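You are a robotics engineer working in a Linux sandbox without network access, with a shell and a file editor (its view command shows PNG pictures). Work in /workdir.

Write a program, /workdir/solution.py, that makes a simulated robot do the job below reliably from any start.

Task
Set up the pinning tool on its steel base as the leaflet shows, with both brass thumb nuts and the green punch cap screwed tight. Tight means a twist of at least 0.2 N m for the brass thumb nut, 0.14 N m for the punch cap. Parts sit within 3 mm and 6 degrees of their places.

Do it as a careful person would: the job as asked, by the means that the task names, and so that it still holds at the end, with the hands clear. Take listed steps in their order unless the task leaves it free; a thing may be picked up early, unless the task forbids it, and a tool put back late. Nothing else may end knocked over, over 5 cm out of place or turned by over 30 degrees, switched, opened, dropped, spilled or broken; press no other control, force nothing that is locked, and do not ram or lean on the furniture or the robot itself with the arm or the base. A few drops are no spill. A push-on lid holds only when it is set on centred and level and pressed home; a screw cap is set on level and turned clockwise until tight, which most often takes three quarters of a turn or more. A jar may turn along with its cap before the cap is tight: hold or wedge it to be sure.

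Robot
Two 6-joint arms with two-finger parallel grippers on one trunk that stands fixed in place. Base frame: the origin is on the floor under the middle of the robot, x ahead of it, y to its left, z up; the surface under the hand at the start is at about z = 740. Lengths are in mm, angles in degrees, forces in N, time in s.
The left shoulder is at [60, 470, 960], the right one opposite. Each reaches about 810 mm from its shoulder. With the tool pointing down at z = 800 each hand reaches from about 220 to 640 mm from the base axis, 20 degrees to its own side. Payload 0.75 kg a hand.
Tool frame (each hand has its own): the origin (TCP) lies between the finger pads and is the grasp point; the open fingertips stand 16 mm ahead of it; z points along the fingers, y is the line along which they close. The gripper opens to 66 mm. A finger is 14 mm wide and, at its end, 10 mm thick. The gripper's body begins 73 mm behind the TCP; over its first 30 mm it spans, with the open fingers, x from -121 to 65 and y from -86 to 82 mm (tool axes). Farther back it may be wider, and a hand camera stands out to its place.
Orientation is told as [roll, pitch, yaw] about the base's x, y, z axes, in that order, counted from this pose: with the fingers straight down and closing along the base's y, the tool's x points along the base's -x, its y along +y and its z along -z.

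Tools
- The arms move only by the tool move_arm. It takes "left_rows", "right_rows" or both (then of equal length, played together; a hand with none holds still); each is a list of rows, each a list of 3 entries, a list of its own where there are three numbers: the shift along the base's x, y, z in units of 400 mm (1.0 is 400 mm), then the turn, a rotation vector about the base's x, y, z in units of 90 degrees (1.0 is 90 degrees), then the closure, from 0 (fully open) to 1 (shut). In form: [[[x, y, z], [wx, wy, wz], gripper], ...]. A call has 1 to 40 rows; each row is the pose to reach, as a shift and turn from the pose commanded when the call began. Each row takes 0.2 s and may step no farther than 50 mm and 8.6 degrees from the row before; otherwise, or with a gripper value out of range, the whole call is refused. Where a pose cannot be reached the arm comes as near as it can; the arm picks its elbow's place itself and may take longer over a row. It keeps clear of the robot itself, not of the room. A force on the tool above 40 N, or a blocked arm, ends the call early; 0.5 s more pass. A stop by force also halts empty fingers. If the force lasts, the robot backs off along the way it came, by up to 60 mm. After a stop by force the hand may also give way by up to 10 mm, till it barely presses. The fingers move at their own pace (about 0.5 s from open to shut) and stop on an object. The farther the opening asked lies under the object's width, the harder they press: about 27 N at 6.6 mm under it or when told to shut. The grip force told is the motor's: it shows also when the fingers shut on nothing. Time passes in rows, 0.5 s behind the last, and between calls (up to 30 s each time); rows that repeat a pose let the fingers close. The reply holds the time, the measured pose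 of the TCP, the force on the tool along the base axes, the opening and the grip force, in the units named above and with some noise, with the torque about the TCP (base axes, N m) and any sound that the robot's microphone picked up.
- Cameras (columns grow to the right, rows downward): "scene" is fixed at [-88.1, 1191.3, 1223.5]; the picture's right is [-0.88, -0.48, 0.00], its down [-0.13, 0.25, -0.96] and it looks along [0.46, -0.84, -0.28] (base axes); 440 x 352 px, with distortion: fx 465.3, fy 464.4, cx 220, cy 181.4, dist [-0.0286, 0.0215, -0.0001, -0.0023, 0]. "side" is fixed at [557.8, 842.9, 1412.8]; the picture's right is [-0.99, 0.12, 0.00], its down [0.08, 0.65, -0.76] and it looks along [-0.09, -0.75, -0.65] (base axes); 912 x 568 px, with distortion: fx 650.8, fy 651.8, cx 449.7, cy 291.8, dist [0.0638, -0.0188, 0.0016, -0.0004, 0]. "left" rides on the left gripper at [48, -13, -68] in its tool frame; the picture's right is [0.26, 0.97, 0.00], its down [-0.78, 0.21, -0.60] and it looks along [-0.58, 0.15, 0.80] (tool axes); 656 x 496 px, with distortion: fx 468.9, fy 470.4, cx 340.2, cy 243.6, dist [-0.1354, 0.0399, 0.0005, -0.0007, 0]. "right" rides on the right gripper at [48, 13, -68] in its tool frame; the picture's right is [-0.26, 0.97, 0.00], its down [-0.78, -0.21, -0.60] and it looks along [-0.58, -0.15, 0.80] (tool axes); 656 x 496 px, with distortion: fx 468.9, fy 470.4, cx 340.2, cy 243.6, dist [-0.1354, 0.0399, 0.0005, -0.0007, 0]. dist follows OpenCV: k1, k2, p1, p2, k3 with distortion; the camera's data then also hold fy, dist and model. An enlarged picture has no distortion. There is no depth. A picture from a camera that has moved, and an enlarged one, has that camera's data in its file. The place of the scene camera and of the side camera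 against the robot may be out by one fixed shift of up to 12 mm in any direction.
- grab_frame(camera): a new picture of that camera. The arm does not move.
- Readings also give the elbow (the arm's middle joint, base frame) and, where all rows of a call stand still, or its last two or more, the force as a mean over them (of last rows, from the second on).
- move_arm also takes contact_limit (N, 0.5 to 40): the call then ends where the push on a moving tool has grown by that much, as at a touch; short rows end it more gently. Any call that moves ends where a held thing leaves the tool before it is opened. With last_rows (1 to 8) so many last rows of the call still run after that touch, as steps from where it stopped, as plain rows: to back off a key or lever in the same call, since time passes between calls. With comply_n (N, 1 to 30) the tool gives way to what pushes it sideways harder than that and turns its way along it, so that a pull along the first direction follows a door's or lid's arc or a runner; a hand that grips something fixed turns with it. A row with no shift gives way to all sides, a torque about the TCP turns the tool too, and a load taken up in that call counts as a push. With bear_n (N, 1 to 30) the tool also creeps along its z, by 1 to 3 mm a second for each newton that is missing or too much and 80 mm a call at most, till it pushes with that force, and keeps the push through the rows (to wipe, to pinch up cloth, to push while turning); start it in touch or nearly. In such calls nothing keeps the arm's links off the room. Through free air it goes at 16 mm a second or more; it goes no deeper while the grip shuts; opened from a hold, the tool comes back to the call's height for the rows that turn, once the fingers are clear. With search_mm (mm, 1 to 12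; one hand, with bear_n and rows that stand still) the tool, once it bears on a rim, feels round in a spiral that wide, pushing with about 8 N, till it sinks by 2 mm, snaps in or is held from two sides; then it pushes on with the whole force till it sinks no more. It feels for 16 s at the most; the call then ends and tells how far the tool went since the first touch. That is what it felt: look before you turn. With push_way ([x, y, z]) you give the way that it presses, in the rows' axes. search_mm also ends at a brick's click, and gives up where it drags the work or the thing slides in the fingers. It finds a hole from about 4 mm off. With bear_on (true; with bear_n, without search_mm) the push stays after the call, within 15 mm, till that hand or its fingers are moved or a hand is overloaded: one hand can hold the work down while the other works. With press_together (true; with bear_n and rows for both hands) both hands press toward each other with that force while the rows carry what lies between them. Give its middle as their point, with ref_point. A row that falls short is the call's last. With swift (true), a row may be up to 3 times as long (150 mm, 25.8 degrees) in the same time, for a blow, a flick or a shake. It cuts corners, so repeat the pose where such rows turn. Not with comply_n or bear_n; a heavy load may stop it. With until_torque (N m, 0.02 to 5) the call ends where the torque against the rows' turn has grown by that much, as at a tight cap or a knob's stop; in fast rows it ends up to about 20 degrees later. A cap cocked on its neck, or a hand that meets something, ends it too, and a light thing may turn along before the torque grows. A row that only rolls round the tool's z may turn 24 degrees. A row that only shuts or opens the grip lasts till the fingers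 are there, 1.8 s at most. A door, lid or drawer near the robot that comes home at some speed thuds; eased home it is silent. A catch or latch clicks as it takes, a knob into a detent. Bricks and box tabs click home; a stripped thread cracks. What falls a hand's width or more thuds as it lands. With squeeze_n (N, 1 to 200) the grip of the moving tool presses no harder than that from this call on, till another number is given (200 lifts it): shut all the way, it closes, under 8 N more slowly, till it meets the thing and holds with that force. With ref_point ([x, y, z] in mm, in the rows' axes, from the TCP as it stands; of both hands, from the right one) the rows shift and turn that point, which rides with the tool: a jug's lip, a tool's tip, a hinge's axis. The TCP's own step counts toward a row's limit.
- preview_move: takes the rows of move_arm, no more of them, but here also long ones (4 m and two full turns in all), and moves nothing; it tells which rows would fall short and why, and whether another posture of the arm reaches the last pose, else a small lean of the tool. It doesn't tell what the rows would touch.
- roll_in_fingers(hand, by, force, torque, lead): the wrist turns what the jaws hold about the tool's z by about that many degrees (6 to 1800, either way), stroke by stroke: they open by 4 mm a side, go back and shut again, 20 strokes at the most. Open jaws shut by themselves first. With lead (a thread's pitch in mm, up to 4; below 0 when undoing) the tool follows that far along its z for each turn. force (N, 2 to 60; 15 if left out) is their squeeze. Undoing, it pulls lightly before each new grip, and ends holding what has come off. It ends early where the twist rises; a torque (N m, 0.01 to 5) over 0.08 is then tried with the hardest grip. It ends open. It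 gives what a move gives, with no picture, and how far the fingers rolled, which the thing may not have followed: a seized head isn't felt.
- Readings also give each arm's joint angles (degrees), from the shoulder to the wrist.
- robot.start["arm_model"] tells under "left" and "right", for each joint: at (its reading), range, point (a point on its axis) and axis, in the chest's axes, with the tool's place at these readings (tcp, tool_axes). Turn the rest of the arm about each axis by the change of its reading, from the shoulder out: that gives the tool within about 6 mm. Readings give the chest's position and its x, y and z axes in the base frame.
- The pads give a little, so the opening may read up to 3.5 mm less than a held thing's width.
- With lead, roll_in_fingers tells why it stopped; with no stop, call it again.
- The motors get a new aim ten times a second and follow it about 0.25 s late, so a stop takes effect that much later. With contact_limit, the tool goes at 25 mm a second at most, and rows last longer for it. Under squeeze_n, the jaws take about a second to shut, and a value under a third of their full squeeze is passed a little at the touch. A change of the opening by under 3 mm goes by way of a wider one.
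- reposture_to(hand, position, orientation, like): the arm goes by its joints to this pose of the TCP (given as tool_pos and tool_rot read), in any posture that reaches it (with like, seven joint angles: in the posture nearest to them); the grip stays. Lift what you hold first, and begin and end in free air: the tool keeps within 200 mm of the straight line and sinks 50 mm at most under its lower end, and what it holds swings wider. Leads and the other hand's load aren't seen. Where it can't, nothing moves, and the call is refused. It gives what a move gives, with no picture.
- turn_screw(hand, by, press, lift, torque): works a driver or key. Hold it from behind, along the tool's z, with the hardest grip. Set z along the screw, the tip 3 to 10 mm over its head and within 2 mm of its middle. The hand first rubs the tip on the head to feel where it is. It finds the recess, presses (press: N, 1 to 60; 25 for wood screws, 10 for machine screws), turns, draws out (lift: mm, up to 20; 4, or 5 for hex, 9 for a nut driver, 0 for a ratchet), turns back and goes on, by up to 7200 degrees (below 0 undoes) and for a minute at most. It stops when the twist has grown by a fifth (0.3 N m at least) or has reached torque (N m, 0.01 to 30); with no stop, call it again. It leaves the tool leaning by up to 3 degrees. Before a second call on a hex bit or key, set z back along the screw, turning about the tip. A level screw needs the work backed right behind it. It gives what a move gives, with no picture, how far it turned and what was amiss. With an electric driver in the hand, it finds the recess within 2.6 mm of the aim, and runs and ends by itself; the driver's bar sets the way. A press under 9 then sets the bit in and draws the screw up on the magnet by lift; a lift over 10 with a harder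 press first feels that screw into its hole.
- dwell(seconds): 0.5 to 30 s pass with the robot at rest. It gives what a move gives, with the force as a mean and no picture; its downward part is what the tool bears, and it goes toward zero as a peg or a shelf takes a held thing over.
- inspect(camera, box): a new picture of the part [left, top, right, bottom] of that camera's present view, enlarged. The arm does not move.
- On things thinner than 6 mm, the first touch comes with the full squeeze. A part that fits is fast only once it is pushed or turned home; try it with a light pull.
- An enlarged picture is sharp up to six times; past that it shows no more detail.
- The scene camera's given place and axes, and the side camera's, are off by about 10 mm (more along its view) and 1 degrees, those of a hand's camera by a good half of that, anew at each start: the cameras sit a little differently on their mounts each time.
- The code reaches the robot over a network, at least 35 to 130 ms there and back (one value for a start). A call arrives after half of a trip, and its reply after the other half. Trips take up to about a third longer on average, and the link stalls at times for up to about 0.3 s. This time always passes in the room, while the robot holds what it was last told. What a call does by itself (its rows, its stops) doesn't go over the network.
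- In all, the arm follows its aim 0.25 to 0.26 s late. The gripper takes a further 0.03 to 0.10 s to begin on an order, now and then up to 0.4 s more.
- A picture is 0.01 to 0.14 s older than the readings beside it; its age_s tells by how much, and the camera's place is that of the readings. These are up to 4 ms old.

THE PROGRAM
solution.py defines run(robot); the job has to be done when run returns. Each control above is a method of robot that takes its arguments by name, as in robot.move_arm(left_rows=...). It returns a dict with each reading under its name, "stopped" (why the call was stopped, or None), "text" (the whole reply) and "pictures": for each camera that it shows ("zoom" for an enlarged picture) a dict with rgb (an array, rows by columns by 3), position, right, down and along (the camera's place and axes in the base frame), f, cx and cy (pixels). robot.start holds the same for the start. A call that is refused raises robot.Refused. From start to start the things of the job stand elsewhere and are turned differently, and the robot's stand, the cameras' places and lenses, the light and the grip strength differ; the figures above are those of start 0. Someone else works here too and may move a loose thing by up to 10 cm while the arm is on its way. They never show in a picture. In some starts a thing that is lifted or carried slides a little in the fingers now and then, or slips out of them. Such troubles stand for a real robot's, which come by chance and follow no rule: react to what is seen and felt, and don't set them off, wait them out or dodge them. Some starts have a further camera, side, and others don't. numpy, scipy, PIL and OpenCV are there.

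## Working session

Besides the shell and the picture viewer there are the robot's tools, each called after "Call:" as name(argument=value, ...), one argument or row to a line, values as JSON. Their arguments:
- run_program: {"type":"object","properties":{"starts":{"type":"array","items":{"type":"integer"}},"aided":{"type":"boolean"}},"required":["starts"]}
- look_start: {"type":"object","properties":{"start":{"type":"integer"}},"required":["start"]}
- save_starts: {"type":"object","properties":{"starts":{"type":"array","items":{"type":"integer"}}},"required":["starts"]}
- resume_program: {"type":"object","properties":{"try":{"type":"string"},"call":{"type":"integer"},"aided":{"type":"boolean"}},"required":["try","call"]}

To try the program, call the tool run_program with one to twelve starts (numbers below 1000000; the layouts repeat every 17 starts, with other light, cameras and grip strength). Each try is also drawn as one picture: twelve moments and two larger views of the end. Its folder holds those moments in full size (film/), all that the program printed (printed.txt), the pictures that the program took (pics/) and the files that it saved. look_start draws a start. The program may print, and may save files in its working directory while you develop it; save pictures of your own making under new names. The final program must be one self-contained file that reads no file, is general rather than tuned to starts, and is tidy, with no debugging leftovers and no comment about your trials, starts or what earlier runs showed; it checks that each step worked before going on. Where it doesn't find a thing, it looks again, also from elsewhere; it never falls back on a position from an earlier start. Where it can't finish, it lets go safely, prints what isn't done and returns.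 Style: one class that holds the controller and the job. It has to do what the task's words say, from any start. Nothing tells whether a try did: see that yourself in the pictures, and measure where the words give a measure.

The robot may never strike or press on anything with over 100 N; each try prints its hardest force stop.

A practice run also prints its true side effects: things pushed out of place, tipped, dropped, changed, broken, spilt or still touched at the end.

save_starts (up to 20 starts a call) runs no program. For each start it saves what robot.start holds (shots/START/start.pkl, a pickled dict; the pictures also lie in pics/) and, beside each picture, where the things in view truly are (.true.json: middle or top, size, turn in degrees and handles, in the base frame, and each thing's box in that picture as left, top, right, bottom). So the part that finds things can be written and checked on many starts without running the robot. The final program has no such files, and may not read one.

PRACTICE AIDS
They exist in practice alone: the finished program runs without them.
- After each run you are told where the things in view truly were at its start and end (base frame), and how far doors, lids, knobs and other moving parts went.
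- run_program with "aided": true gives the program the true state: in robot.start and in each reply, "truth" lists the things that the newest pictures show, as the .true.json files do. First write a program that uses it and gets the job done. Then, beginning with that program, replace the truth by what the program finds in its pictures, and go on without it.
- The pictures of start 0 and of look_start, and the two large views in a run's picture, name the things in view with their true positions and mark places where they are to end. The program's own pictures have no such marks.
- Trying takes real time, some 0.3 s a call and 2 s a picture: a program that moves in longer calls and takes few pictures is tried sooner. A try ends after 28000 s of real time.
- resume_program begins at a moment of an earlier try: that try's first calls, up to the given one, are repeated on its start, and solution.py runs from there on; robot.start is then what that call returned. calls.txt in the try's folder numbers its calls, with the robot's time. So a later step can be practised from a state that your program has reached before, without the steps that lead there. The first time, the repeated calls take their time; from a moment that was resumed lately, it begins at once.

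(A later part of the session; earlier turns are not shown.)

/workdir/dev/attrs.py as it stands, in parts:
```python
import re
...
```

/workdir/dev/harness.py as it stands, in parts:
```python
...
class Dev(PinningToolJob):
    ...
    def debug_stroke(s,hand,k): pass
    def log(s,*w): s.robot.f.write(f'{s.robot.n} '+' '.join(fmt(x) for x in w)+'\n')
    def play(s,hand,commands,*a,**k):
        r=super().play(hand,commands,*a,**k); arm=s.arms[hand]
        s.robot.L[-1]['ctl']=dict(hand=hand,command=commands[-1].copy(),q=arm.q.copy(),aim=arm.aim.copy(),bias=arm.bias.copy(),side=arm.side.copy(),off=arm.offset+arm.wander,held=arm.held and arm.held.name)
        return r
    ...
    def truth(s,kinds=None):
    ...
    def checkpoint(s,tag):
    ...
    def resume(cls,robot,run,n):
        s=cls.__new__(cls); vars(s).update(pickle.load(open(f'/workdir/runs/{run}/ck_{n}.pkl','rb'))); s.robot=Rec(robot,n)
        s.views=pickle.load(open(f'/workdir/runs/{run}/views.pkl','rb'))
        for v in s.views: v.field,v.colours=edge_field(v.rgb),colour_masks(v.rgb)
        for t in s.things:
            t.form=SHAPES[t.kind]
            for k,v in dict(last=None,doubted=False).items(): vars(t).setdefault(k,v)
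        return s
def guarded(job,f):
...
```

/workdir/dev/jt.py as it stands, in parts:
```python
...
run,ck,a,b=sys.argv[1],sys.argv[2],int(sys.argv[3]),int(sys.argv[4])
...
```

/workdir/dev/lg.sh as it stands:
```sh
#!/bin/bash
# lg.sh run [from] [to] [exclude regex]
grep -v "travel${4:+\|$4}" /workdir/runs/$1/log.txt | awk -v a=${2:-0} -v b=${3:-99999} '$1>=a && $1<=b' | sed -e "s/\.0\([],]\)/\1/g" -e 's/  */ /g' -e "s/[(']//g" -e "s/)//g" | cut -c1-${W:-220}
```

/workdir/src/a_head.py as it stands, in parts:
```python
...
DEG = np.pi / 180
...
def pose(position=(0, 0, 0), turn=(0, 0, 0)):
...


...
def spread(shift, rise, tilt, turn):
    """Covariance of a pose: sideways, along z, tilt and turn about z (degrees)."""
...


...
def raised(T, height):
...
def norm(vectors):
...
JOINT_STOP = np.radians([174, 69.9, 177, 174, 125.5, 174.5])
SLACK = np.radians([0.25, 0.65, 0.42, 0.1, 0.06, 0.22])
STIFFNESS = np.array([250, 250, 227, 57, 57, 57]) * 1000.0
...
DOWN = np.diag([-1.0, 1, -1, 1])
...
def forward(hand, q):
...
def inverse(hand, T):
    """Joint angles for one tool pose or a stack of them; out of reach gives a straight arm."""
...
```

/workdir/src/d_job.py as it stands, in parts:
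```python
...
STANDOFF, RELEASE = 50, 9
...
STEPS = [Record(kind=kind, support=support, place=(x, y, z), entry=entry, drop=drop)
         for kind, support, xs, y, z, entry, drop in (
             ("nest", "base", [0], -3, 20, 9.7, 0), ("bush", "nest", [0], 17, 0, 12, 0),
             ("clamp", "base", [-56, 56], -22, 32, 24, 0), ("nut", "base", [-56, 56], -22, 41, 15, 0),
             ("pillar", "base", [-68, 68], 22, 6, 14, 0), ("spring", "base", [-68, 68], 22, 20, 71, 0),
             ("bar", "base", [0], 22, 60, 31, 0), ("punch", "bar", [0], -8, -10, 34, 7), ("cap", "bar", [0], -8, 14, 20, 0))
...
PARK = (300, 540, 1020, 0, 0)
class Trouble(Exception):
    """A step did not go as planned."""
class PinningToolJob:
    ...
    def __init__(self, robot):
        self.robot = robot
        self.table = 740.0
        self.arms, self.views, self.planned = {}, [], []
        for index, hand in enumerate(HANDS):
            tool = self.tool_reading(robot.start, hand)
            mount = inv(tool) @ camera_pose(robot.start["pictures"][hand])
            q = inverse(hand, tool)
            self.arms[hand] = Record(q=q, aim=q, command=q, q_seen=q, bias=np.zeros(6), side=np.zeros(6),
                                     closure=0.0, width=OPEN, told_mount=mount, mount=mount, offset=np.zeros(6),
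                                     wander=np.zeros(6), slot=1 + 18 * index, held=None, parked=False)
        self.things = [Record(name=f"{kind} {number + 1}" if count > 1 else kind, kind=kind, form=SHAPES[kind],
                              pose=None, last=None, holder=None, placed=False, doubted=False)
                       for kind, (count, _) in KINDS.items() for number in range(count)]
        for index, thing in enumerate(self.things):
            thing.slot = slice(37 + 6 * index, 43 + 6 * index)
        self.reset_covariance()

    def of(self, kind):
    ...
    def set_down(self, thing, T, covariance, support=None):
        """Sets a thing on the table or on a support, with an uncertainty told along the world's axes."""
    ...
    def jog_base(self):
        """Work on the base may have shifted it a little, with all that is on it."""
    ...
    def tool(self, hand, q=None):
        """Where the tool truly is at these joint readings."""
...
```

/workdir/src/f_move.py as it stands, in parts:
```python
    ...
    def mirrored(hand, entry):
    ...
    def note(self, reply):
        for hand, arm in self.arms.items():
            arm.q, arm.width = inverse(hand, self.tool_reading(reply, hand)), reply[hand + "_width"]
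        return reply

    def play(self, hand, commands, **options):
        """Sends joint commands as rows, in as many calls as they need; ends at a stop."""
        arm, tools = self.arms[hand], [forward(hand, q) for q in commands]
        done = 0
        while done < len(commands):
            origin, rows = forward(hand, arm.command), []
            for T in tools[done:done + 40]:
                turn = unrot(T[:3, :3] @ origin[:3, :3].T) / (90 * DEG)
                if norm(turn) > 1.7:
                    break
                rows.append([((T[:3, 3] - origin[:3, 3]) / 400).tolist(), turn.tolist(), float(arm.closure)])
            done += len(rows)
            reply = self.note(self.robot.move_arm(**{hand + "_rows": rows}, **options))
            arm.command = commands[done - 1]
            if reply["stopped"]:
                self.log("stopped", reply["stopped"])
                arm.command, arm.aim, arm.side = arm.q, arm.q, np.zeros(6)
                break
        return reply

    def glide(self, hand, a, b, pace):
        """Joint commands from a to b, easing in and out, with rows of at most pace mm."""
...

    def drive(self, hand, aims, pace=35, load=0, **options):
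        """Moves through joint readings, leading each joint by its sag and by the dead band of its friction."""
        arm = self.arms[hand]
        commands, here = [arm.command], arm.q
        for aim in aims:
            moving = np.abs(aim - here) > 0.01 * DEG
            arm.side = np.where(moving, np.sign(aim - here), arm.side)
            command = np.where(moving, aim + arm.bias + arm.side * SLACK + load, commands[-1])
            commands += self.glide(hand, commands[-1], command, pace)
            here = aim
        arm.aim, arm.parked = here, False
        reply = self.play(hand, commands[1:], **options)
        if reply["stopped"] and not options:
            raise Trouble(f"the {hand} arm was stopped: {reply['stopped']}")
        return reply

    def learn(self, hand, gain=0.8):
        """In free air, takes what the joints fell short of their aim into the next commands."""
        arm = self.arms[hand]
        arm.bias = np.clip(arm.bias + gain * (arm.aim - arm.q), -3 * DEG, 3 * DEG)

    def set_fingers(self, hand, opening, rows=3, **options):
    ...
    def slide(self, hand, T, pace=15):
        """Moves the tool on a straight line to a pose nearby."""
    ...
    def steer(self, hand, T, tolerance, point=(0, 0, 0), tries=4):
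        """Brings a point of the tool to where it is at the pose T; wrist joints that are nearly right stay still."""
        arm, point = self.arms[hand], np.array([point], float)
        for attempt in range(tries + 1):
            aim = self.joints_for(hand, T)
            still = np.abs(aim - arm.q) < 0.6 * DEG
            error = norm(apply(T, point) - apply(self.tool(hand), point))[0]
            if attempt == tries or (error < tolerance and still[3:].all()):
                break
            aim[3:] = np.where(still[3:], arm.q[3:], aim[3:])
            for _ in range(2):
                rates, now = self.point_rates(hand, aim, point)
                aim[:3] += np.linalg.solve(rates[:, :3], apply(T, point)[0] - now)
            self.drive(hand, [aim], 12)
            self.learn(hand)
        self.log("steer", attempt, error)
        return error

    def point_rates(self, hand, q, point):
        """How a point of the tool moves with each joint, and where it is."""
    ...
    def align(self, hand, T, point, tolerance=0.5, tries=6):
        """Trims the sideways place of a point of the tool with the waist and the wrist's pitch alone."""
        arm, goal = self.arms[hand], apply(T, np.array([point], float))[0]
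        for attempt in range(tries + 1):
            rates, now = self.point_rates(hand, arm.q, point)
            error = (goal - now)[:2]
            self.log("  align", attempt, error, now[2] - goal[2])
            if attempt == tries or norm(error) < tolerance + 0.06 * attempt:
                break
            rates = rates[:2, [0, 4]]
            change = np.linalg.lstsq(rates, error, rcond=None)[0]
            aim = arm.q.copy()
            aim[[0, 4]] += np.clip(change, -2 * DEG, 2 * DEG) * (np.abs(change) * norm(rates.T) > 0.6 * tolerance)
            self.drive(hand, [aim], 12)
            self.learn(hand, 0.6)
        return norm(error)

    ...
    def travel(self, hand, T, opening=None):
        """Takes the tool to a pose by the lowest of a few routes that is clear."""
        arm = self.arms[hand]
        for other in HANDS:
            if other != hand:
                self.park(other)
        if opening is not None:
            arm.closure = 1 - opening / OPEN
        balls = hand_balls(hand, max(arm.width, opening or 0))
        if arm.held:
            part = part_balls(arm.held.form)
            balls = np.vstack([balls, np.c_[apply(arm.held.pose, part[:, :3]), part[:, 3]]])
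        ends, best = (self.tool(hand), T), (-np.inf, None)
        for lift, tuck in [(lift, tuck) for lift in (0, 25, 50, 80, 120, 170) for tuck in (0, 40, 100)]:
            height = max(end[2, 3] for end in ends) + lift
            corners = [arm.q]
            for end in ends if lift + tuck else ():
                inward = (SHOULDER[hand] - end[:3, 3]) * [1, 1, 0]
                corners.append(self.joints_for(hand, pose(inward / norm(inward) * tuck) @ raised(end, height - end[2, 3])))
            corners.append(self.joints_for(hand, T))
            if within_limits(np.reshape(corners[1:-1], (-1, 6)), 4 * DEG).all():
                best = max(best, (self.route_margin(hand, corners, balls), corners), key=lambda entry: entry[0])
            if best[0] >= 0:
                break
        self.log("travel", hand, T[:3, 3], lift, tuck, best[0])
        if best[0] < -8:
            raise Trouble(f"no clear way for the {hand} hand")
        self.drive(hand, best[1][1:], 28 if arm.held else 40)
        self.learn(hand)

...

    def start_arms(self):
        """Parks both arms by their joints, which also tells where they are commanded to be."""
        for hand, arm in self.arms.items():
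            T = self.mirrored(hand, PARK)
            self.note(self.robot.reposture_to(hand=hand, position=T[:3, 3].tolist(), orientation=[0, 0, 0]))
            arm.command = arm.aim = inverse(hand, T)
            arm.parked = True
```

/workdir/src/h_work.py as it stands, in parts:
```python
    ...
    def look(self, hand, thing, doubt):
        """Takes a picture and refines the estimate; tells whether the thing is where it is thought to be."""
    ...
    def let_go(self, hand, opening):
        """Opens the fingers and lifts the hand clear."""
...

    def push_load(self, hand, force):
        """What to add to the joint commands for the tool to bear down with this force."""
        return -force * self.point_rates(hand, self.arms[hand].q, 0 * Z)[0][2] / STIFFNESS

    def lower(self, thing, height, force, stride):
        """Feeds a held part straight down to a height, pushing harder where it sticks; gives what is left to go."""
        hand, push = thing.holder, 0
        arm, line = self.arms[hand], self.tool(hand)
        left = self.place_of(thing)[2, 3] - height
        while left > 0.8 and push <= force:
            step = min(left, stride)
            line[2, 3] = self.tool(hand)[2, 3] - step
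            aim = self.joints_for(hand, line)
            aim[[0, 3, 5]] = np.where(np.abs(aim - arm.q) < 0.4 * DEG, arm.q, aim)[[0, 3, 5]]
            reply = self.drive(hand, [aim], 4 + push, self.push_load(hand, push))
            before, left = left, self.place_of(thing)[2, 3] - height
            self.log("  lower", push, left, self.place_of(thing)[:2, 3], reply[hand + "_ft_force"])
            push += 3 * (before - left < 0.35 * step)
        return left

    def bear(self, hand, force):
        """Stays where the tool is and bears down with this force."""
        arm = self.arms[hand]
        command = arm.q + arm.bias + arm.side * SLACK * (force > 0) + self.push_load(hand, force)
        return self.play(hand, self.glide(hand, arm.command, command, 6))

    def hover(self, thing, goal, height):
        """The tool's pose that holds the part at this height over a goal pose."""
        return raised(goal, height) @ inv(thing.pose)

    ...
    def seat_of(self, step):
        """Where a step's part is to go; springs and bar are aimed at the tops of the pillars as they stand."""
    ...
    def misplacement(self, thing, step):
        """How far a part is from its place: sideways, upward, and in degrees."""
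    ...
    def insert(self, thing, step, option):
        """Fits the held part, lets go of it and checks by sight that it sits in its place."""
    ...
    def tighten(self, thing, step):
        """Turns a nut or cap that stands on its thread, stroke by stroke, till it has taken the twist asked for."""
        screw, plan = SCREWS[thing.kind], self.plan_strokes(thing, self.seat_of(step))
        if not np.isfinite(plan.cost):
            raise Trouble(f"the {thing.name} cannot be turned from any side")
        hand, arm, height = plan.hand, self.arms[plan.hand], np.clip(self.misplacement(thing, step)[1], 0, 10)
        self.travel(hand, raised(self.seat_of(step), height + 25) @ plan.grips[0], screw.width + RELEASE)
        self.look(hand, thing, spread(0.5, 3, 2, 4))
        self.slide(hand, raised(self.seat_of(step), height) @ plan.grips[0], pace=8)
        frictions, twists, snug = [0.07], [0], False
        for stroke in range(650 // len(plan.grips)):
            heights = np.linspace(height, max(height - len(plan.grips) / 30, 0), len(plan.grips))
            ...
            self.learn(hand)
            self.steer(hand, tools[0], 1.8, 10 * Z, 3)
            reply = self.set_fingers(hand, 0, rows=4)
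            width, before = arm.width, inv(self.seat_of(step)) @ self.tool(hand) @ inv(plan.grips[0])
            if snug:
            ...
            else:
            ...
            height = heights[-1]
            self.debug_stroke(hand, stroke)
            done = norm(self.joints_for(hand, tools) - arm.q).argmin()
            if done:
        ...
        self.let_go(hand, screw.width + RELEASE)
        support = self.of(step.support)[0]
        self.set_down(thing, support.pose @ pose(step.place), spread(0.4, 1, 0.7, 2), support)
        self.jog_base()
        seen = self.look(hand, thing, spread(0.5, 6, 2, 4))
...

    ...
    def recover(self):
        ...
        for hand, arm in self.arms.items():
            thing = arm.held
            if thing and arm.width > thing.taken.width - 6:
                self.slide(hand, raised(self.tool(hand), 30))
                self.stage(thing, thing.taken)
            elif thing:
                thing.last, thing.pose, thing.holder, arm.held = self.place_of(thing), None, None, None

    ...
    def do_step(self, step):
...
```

```bash
cd /workdir
python3 - <<'EOF'
def sub(f,a,b,n=1):
    s=open(f).read(); assert a in s,(f,a); open(f,'w').write(s.replace(a,b) if n==0 else s.replace(a,b,n))
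sub('src/a_head.py',"SLACK = np.radians([0.25, 0.65, 0.42, 0.1, 0.06, 0.22])","SLACK = np.radians([0.28, 0.65, 0.45, 0.06, 0.06, 0.3])\nSAG = np.array([0, 10, 5.3, 0, 1, 0])")
sub('src/d_job.py',"held=None, parked=False)","held=None, parked=False,\n                                     synced=False, angles=robot.start[hand + \"_joint angles\"], force=np.zeros(3))")
f='src/f_move.py'
sub(f,'''reply[hand + "_width"]
        return reply
''','''reply[hand + "_width"]
            arm.angles, arm.force = reply[hand + "_joint angles"], np.array(reply[hand + "_ft_force"])
        return reply

    def holding_command(self, hand, q, force=0):
        """The joint commands at which the arm rests at these readings and bears down with this force."""
        return q + self.arms[hand].bias + (SAG - force) * self.point_rates(hand, q, 0 * Z)[0][2] / STIFFNESS
''')
sub(f,'''                arm.command, arm.aim, arm.side = arm.q, arm.q, np.zeros(6)
''','''                arm.command, arm.aim, arm.synced = self.holding_command(hand, arm.q), arm.q, False
''')
sub(f,"pace=35, load=0, **options","pace=35, force=0, **options")
sub(f,'''            arm.side = np.where(moving, np.sign(aim - here), arm.side)
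            command = np.where(moving, aim + arm.bias + arm.side * SLACK + load, commands[-1])
''','''            lead = np.sign(aim - here) * SLACK
            command = np.where(moving, self.holding_command(hand, aim, force) + lead, commands[-1])
''')
sub(f,'''    def learn(self, hand, gain=0.8):
        """In free air, takes what the joints fell short of their aim into the next commands."""
        arm = self.arms[hand]
        arm.bias = np.clip(arm.bias + gain * (arm.aim - arm.q), -3 * DEG, 3 * DEG)
''','''    def learn(self, hand, gain=0.3):
        """After a move through free air, takes part of what the joints fell short into the next commands."""
        arm = self.arms[hand]
        short = norm(forward(hand, arm.aim)[:3, 3] - forward(hand, arm.q)[:3, 3])
        if short > 5 and norm(arm.force * [1, 1, arm.force[2] > 0]) > 12:
            self.bear(hand, 0)
            raise Trouble(f"the {hand} hand has met something")
        arm.bias = np.clip(arm.bias + gain * (arm.aim - arm.q), -3 * DEG, 3 * DEG)

    def bear(self, hand, force):
        """Stays where the tool is and bears down with this force."""
        arm = self.arms[hand]
        return self.play(hand, self.glide(hand, arm.command, self.holding_command(hand, arm.q, force), 6))
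''')
sub(f,"still = np.abs(aim - arm.q) < 0.6 * DEG","still = np.abs(aim - arm.q) < np.radians([0, 0, 0, 1, 1, 0.6])")
sub(f,"self.learn(hand, 0.6)","self.learn(hand, 0.5)")
sub(f,'''        if opening is not None:
            arm.closure''','''        if not arm.synced:
            self.reposture(hand, arm.command)
        if opening is not None:
            arm.closure''')
s=open(f).read(); a=s.index("    def start_arms")
s=s[:a]+'''    def reposture(self, hand, command):
        """Gives the arm its pose outright, so that its command is known again after a stop."""
        arm, T = self.arms[hand], forward(hand, command)
        R = (T @ DOWN)[:3, :3]
        angles = np.degrees([np.arctan2(R[2, 1], R[2, 2]), -np.arcsin(R[2, 0]), np.arctan2(R[1, 0], R[0, 0])])
        self.note(self.robot.reposture_to(hand=hand, position=T[:3, 3].tolist(), orientation=angles.tolist(),
                                          like=list(arm.angles)))
        arm.command, arm.synced = command, True

    def start_arms(self):
        for hand, arm in self.arms.items():
            self.reposture(hand, inverse(hand, self.mirrored(hand, PARK)))
            arm.parked = True
'''
open(f,'w').write(s)
sub('src/d_job.py',", side=np.zeros(6),",",")
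f='src/h_work.py'
s=open(f).read(); a=s.index("    def push_load"); b=s.index("    def lower"); s=s[:a]+s[b:]
a=s.index("    def bear"); b=s.index("    def hover"); s=s[:a]+s[b:]
open(f,'w').write(s)
sub(f,"4 + push, self.push_load(hand, push))","4 + push, push)")
sub(f,'''            self.steer(hand, tools[0], 1.8, 10 * Z, 3)
            reply = self.set_fingers(hand, 0, rows=4)
''','''            self.steer(hand, tools[0], 2.2, 10 * Z, 3)
            reply = self.set_fingers(hand, 0, rows=4)
            if not -4.5 < arm.width - screw.width < 2:
                self.let_go(hand, screw.width + RELEASE)
                raise Trouble(f"the fingers did not close on the {thing.name}")
''')
sub(f,'''            self.debug_stroke(hand, stroke)
''','''            if stroke % 5 == 4:
                self.jog_base()
                self.set_down(thing, raised(self.seat_of(step), height), spread(0.4, 2, 0.7, 2), support)
                self.look(hand, thing, spread(0.5, 3, 2, 4))
                self.log("progress", self.misplacement(thing, step))
''')
sub(f,'''        support = self.of(step.support)[0]
        self.set_down(thing, support.pose @ pose(step.place), spread(0.4, 1, 0.7, 2), support)
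''','''        self.set_down(thing, self.seat_of(step), spread(0.4, 1, 0.7, 2), support)
''')
sub(f,"frictions, twists, snug = [0.07], [0], False","support, frictions, twists, snug = self.of(step.support)[0], [0.07], [0], False")
sub(f,'''            thing = arm.held
            if thing and arm.width > thing.taken.width - 6:
                self.slide(hand, raised(self.tool(hand), 30))
''','''            thing = arm.held
            if self.tool(hand)[2, 3] < self.table + 150:
                self.slide(hand, raised(self.tool(hand), 30))
            if thing and arm.width > thing.taken.width - 6:
''')
sub('dev/harness.py',"side=arm.side.copy(),","")
sub('dev/harness.py',"        for t in s.things:\n","        for h,a in s.arms.items():\n            for k,v in dict(synced=True,angles=robot.start[h+'_joint angles'],force=np.zeros(3)).items(): vars(a).setdefault(k,v)\n        for t in s.things:\n")
EOF
python3 dev/build.py; python3 dev/attrs.py | grep -v top; grep -n "side\b" src/f_move.py src/h_work.py
cat > solution.py <<'EOF'
import sys; sys.path.insert(0,'/workdir/dev')
from harness import *
def run(robot):
    job=Dev.resume(robot,'014_start9',304)
    def f():
        for a in job.arms.values(): a.bias=np.zeros(6)
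        job.arms['left'].synced=False
        job.set_fingers('left',37); a=job.arms['left']; a.command=a.command+np.radians([0,-.74,-.65,0,0,-.9])
        job.let_go('left',37); t=job.of('nut')[1]; b=job.of('base')[0]
        job.set_down(t,b.pose@pose(STEPS[4].place),spread(.4,1,.7,2),b); job.jog_base(); job.look('left',t,spread(.5,6,2,4))
        for i,step in list(enumerate(STEPS))[5:]:
            job.do_step(step); job.truth([step.kind,'base']); job.checkpoint(i)
    guarded(job,f)
EOF
```

```text
undefined methods: set()
unused: ['start_arms', '__init__', 'move_early', 'do_step']
long lines [530, 540, 733, 949, 1162, 1260, 1263, 1453, 1478, 1533, 1568, 1581] 1610
src/f_move.py:12:        side = 1 if hand == "left" else -1
src/f_move.py:13:        return pointing_down([x, side * y, z], side * yaw, lean)
src/h_work.py:158:        aside, above, degrees = self.misplacement(thing, step)
src/h_work.py:159:        self.log("placed", thing.name, seen, aside, above, degrees)
src/h_work.py:160:        if not seen or aside > 2.5 or above > rest + 2.5 or degrees > 4.5:
src/h_work.py:186:            raise Trouble(f"the {thing.name} cannot be turned from any side")
```

Call:
resume_program(
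  try="014_start9",
  call=304,
  aided=true,
)

```text
start 9: the program ran to its end; ended at 1263 s after 376 calls; force stops 0; side effects: none; picture: runs/017_start9/film.png
truly, at the start (base frame, mm): tool base middle [450.0, 126.0, 768.0], turned -86.0 degrees; nest block middle [398.0, -57.0, 746.0], turned 90.0 degrees; anvil bush middle [347.0, 191.0, 752.0], turned 128.0 degrees; strap clamp middle [384.0, -242.0, 744.0], turned 8.0 degrees; guide pillar middle [576.0, 368.0, 788.0], turned -90.0 degrees; die spring middle [461.0, 295.0, 760.0], turned -178.0 degrees; strap clamp middle [362.0, 40.0, 744.0], turned -88.0 degrees; guide pillar middle [576.0, 252.0, 788.0], turned -90.0 degrees; die spring middle [417.0, 279.0, 760.0], turned 107.0 degrees; top bar middle [550.0, -72.0, 752.0], turned -179.0 degrees; punch middle [533.0, 428.0, 746.0], turned -92.0 degrees; brass thumb nut middle [561.0, 127.0, 747.0], turned -102.0 degrees; brass thumb nut middle [422.0, 339.0, 747.0], turned -85.0 degrees; punch cap middle [325.0, -28.0, 757.0], turned 126.0 degrees; yellow plug middle [355.0, -309.0, 746.0], turned 0.0 degrees; blue plug middle [390.0, -321.0, 746.0], turned 0.0 degrees
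truly, at the end (base frame, mm): tool base middle [447.0, 128.0, 768.0], turned -87.0 degrees; nest block middle [444.0, 128.0, 766.0], turned -88.0 degrees; anvil bush middle [461.0, 128.0, 772.0], turned 129.0 degrees; strap clamp middle [428.0, 71.0, 776.0], turned -87.0 degrees; guide pillar middle [467.0, 196.0, 788.0], turned -76.0 degrees; die spring middle [467.0, 196.0, 780.0], turned -99.0 degrees; strap clamp middle [423.0, 182.0, 776.0], turned -87.0 degrees; guide pillar middle [474.0, 60.0, 788.0], turned -99.0 degrees; die spring middle [474.0, 60.0, 780.0], turned 94.0 degrees; top bar middle [471.0, 127.0, 812.0], turned -87.0 degrees; punch middle [463.0, 127.0, 812.0], turned 173.0 degrees; brass thumb nut middle [428.0, 71.0, 788.0], turned -180.0 degrees; brass thumb nut middle [423.0, 183.0, 788.0], turned -104.0 degrees; punch cap middle [464.0, 121.0, 836.0], turned 141.0 degrees; leaflet middle [745.0, 100.0, 873.0], turned -90.0 degrees; yellow plug middle [355.0, -309.0, 746.0], turned 0.0 degrees
, line 57, in guarded
    try: f()
         ~^^
  File "solution.py", line 12, in f
    job.do_step(step); job.truth([step.kind,'base']); job.checkpoint(i)
    ~~~~~~~~~~~^^^^^^
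  File "/workdir/main.py", line 1592, in do_step
    thing = thing or self.place_part(step)
                     ~~~~~~~~~~~~~~~^^^^^^
  File "/workdir/main.py", line 1584, in place_part
    self.insert(thing, step, option)
    ~~~~~~~~~~~^^^^^^^^^^^^^^^^^^^^^
  File "/workdir/main.py", line 1486, in insert
    raise Trouble(f"the {thing.name} does not sit in its place")
main.Trouble: the cap does not sit in its place
```

```bash
cd /workdir; dev/lg.sh 017_start9 0 9999 "steer [01] \|align\|look\|lower 0" | head -150
```

```text
308 plan nut 1 left 1.48 False [-33.91 58.35 53.28 -0.95 56.91 -3.92]
315 gripped nut 1 26.00 27.60
322 seat [434.11 70.81 780.88] part [-0.15 0.12 19.13 -0.03 0.13 -0.07]
327 seated nut 1 0.03 [ 56.16 -21.69 47.52]
330 placed nut 1 True 0.54 6.42 0.46
332 doubt nut 1 0.64 0.73 [-0.25 0.68 -0.91 -0.3 -1.24 -0.01]
335 stroke 0 6.42 [ 0.18 -0.67 6.64] 26.70 0.04 26.70 [0]
340 steer 3 3.01
342 stroke 1 5.55 [-0.41 -1.74 3.83] 26.50 0.08 26.90 [0]
347 stroke 2 4.69 [-0.58 0.17 5.15] 26.60 0.02 26.80 [0]
351 steer 2 1.19
353 stroke 3 3.82 [-0.67 -0.58 3.74] 26.50 0.02 27.30 [0]
357 steer 2 1.37
359 stroke 4 2.95 [-0.49 0.5 2.44] 26.60 0.05 27.10 [0]
361 progress 0.4619356625922412, 3.9263154844992414, 0.33991612829207996
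365 steer 3 1.26
367 stroke 5 2.09 [ 0.31 -0.95 1.46] 26.60 0.06 26.80 [0]
371 stroke 6 1.22 [-0.3 1.9 1.65] 26.50 0.02 26.90 [0]
376 stroke 7 0.35 [-0.21 -0.03 0.16] 26.70 0.07 26.80 [0]
381 stroke 8 0.00 [ 0.52 -0.63 -1.24] 26.40 0.06 27.50 [0]
385 stroke 9 0.00 [-0.3 1.25 0.18] 26.60 0.02 26.90 [0]
387 progress 0.2736035853201935, 1.4968300240182089, 0.36210355343310535
390 stroke 10 0.00 [-0.05 -0.02 1.28] 26.50 0.05 27.00 [0]
395 steer 3 2.77
397 stroke 11 0.00 [-0.63 -0.93 -1.69] 26.70 0.03 26.70 [0]
402 stroke 12 0.00 [-1.22 -1.09 1.68] 26.60 0.02 27.20 [0]
406 steer 2 1.32
408 stroke 13 0.00 [-1.48 0.02 0.98] 26.60 0.06 27.20 [0]
412 TEXT [stopped in row 15 left hand: the torque grew by the amount asked; the commanded pose is now the measured one]
412 stopped stopped in row 15 left hand: the torque grew by the amount asked; the commanded pose is now the measured one
412 stroke 14 0.00 [-1.12 -0.91 1. ] 26.60 -0.23 27.20 [0]
414 progress 0.613363023553252, -0.8462800077916199, 0.4432939884804314
418 steer 3 0.83
420 wring 0 0.28 26.00
421 wring 1 0.30 26.50
422 wring 2 0.30 26.40
423 wring 3 0.30 26.50
424 wring 4 0.30 26.40
425 wring 5 0.30 26.10
426 wring 6 0.39 26.40
426 stroke 15 0.00 [0.26 0.08 0.17] 26.00 0.07 26.70 [0, 0.34403760750411]
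430 tightened nut 1 [0, 0.34403760750411] True 0.519540370102662, -0.8961010349136131, 0.19972668478916028
430 TRUTH [base, [447, 128, 768], -87, 0, [740, 796], nut, [428, 71, 788], -180, 0, [781, 796], nut, [423, 183, 788], -104, 0, [781, 796]]
430 CHECKPOINT 5 t 871.60 cpu 10.59
430 plan pillar 2 left 0.05 False [-10.37 44.76 69.07 -2.11 66.66 2.12]
437 steer 3 1.40
438 doubt pillar 2 0.53 0.62 [-0.3 -0.7 -0.03 0.17 0.22 -0.43]
443 steer 4 1.52
444 gripped pillar 2 11.30 12
447 doubted spring 2 0.00 0.77 410.65
451 seat [467.4 198.54 745.91] part [ 0.36 0.2 18.19 0.08 -0.05 0.23]
457 lower 3 -1.66 [467.8 198.87] [2.1, -1.5, 1.3]
458 seated pillar 2 -1.66 [-68.31 22.42 3.84]
461 doubted spring 2 0.00 0.66 362.22
461 placed pillar 2 True 0.25 -1.12 0.20
461 TRUTH [base, [447, 128, 768], -87, 0, [740, 796], pillar, [466, 197, 787], -72, 0, [745, 830], pillar, [576, 252, 788], -90, 0, [746, 831]]
461 CHECKPOINT 6 t 911.70 cpu 14.09
471 find spring [377.13 307.71] 0.96 0.72 3
471 search spring 2 4 [377.13 307.71 739.7 ]
471 plan pillar 1 left 0.23 False [-22.6 46.11 66.65 -0.23 59.9 -10.94]
476 steer 2 1.03
479 gripped pillar 1 11.10 12
486 seat [474.52 62.8 746.1 ] part [-0.14 -0.38 16.64 0.03 -0. -0.06]
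490 seated pillar 1 -0.68 [67.94 22.4 4.71]
493 placed pillar 1 True 0.50 -0.89 0.32
493 TRUTH [base, [447, 128, 768], -87, 0, [740, 796], pillar, [466, 197, 787], -72, 0, [745, 830], pillar, [473, 61, 787], -102, 0, [745, 830]]
493 CHECKPOINT 7 t 970.60 cpu 20.40
493 plan spring 1 left 1.25 False [-22.84 33.98 98.45 -1.97 48.08 25.58]
499 gripped spring 1 20.90 21.80
505 seat [467.82 198.88 759.94] part [ 0.03 -0.49 74.16 -0.13 -0.04 0.04]
509 lower 3 -2.22 [467.3 198.65] [0, 0.6, 1.1]
517 lower 3 1.13 [467.34 198.02] [-1.1, -0.1, 9.2]
518 lower 6 1.03 [467.41 198.08] [0.2, 0.9, 13.5]
519 lower 9 1.01 [467.3 197.99] [-3.9, 2.5, 10.7]
520 seated spring 1 1.01 [-67.48 21.62 20.71]
523 placed spring 1 True 0.94 -0.02 0.50
523 TRUTH [base, [447, 128, 768], -87, 0, [740, 796], spring, [466, 198, 780], -100, 0, [760, 800], spring, [376, 306, 760], 105, 0, [740, 780]]
523 CHECKPOINT 8 t 1015.70 cpu 25.60
523 plan spring 2 left 1.36 False [-26.79 20.32 125.61 -0.98 26.55 -3.24]
529 gripped spring 2 20.80 21.80
535 seat [474.12 63.18 760.13] part [ 0.38 -0.35 75.45 -0.11 -0.05 -0.04]
540 lower 3 -8.40 [471.53 65.63] [-1.5, 1.9, 0.1]
549 lower 3 1.12 [472.14 64.49] [2.2, -2.3, -0.2]
550 lower 6 1.02 [472.17 64.55] [3.7, -3.6, 5.9]
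551 lower 9 0.93 [472.21 64.61] [1.1, -0.1, 11.5]
552 seated spring 2 0.93 [66.34 19.87 20.53]
555 placed spring 2 True 0.40 -0.03 1.01
555 TRUTH [base, [447, 128, 768], -87, 0, [740, 796], spring, [466, 198, 780], -100, 0, [760, 800], spring, [472, 61, 780], 94, 0, [760, 800]]
555 CHECKPOINT 9 t 1064.80 cpu 29.78
555 plan bar right 7.56 True [ 42.68 62.62 46.23 -14.01 57.38 48.67]
563 steer 2 0.61
564 gripped bar 43.90 44
569 steer 2 2.68
575 plan bar left 3.61 False [-55.61 61.62 49.34 -4.11 45.51 6.01]
581 steer 2 1.55
587 steer 4 1.95
588 gripped bar 43.90 44
598 seat [470.26 130.77 800.01] part [-0.18 -0.3 32.45 0.16 0.29 -0.41]
606 lower 3 0.91 [473.21 128.64] [-0.7, 0.5, 0.6]
607 lower 6 0.31 [472.79 128.98] [-0.9, 2.4, 5.7]
608 seated bar 0.31 [ 1.86 24.83 59.9 ]
611 placed bar True 0.60 -0.91 0.41
611 TRUTH [base, [447, 128, 768], -87, 0, [740, 796], bar, [471, 128, 812], -87, 0, [800, 824]]
611 CHECKPOINT 10 t 1166.30 cpu 45.36
611 plan punch left 6.33 False [ -4.86 31. 111.73 1.62 17.73 -5.43]
613 doubt punch 0.22 0.71 [-0.18 -1.97 -0.7 2.94 -0.16 -0.44]
616 steer 2 1.98
620 steer 2 1.16
621 gripped punch 13.40 14.80
624 doubt punch 0.66 0.80 [-0.26 0.42 -2.43 0.88 3.76 -0.24]
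630 seat [464.14 128.46 789.57] part [ 0.38 0.08 39.66 -0.09 0.05 1.08]
638 lower 3 -1.23 [465.18 128.6 ] [-3.1, 6.1, 3.1]
639 seated punch -1.23 [-0.16 -7.22 -4.83]
642 doubt punch 0.69 0.78 [-0.18 0.28 -1.97 0.68 2.05 -0.01]
642 placed punch True 0.33 -1.98 2.17
642 TRUTH [base, [447, 128, 768], -87, 0, [740, 796], punch, [463, 127, 812], 173, 0, [790, 834]]
642 CHECKPOINT 11 t 1211.50 cpu 47.89
642 plan cap left 2.52 False [-61.96 51.56 66.2 0.39 54.96 -14.79]
644 doubt cap 0.57 0.65 [ 0.58 -0.38 -2.25 0.56 0.62 0.97]
647 steer 2 1.36
653 steer 4 3.31
654 gripped cap 30.20 31.60
657 doubted nut 1 0.13 0.69 516.65
660 doubted nut 1 0.13 0.88 726.95
666 seat [464.1 128.12 813.68] part [ 0.22 -1.13 22.7 -0.19 -0.16 0.31]
671 lower 3 -0.69 [464.32 126.45] [2.9, -0.5, -0.9]
674 lower 3 4.48 [465.96 125.6 ] [-0.3, 1.9, 13.3]
675 lower 6 4.56 [465.72 125.81] [-1.7, 0.9, 13.8]
676 lower 9 4.17 [465.64 125.68] [-1.3, 1.2, 16.9]
677 seated cap 4.17 [ 3.66 -6.02 22.68]
680 doubted cap 0.12 1.00 1444.47
680 placed cap False 0.03 9.17 0.00
680 TROUBLE the cap does not sit in its place
680 Traceback most recent call last: File "/workdir/dev/harness.py", line 57, in guarded try: f ~^^ File "solution.py", line 12, in f job.do_stepstep; job.truth[step.kind,base]; job.checkpointi ~~~~~~~~~~~^^^^^^ File "/w
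680 CHECKPOINT end t 1263.20 cpu 52.95
```

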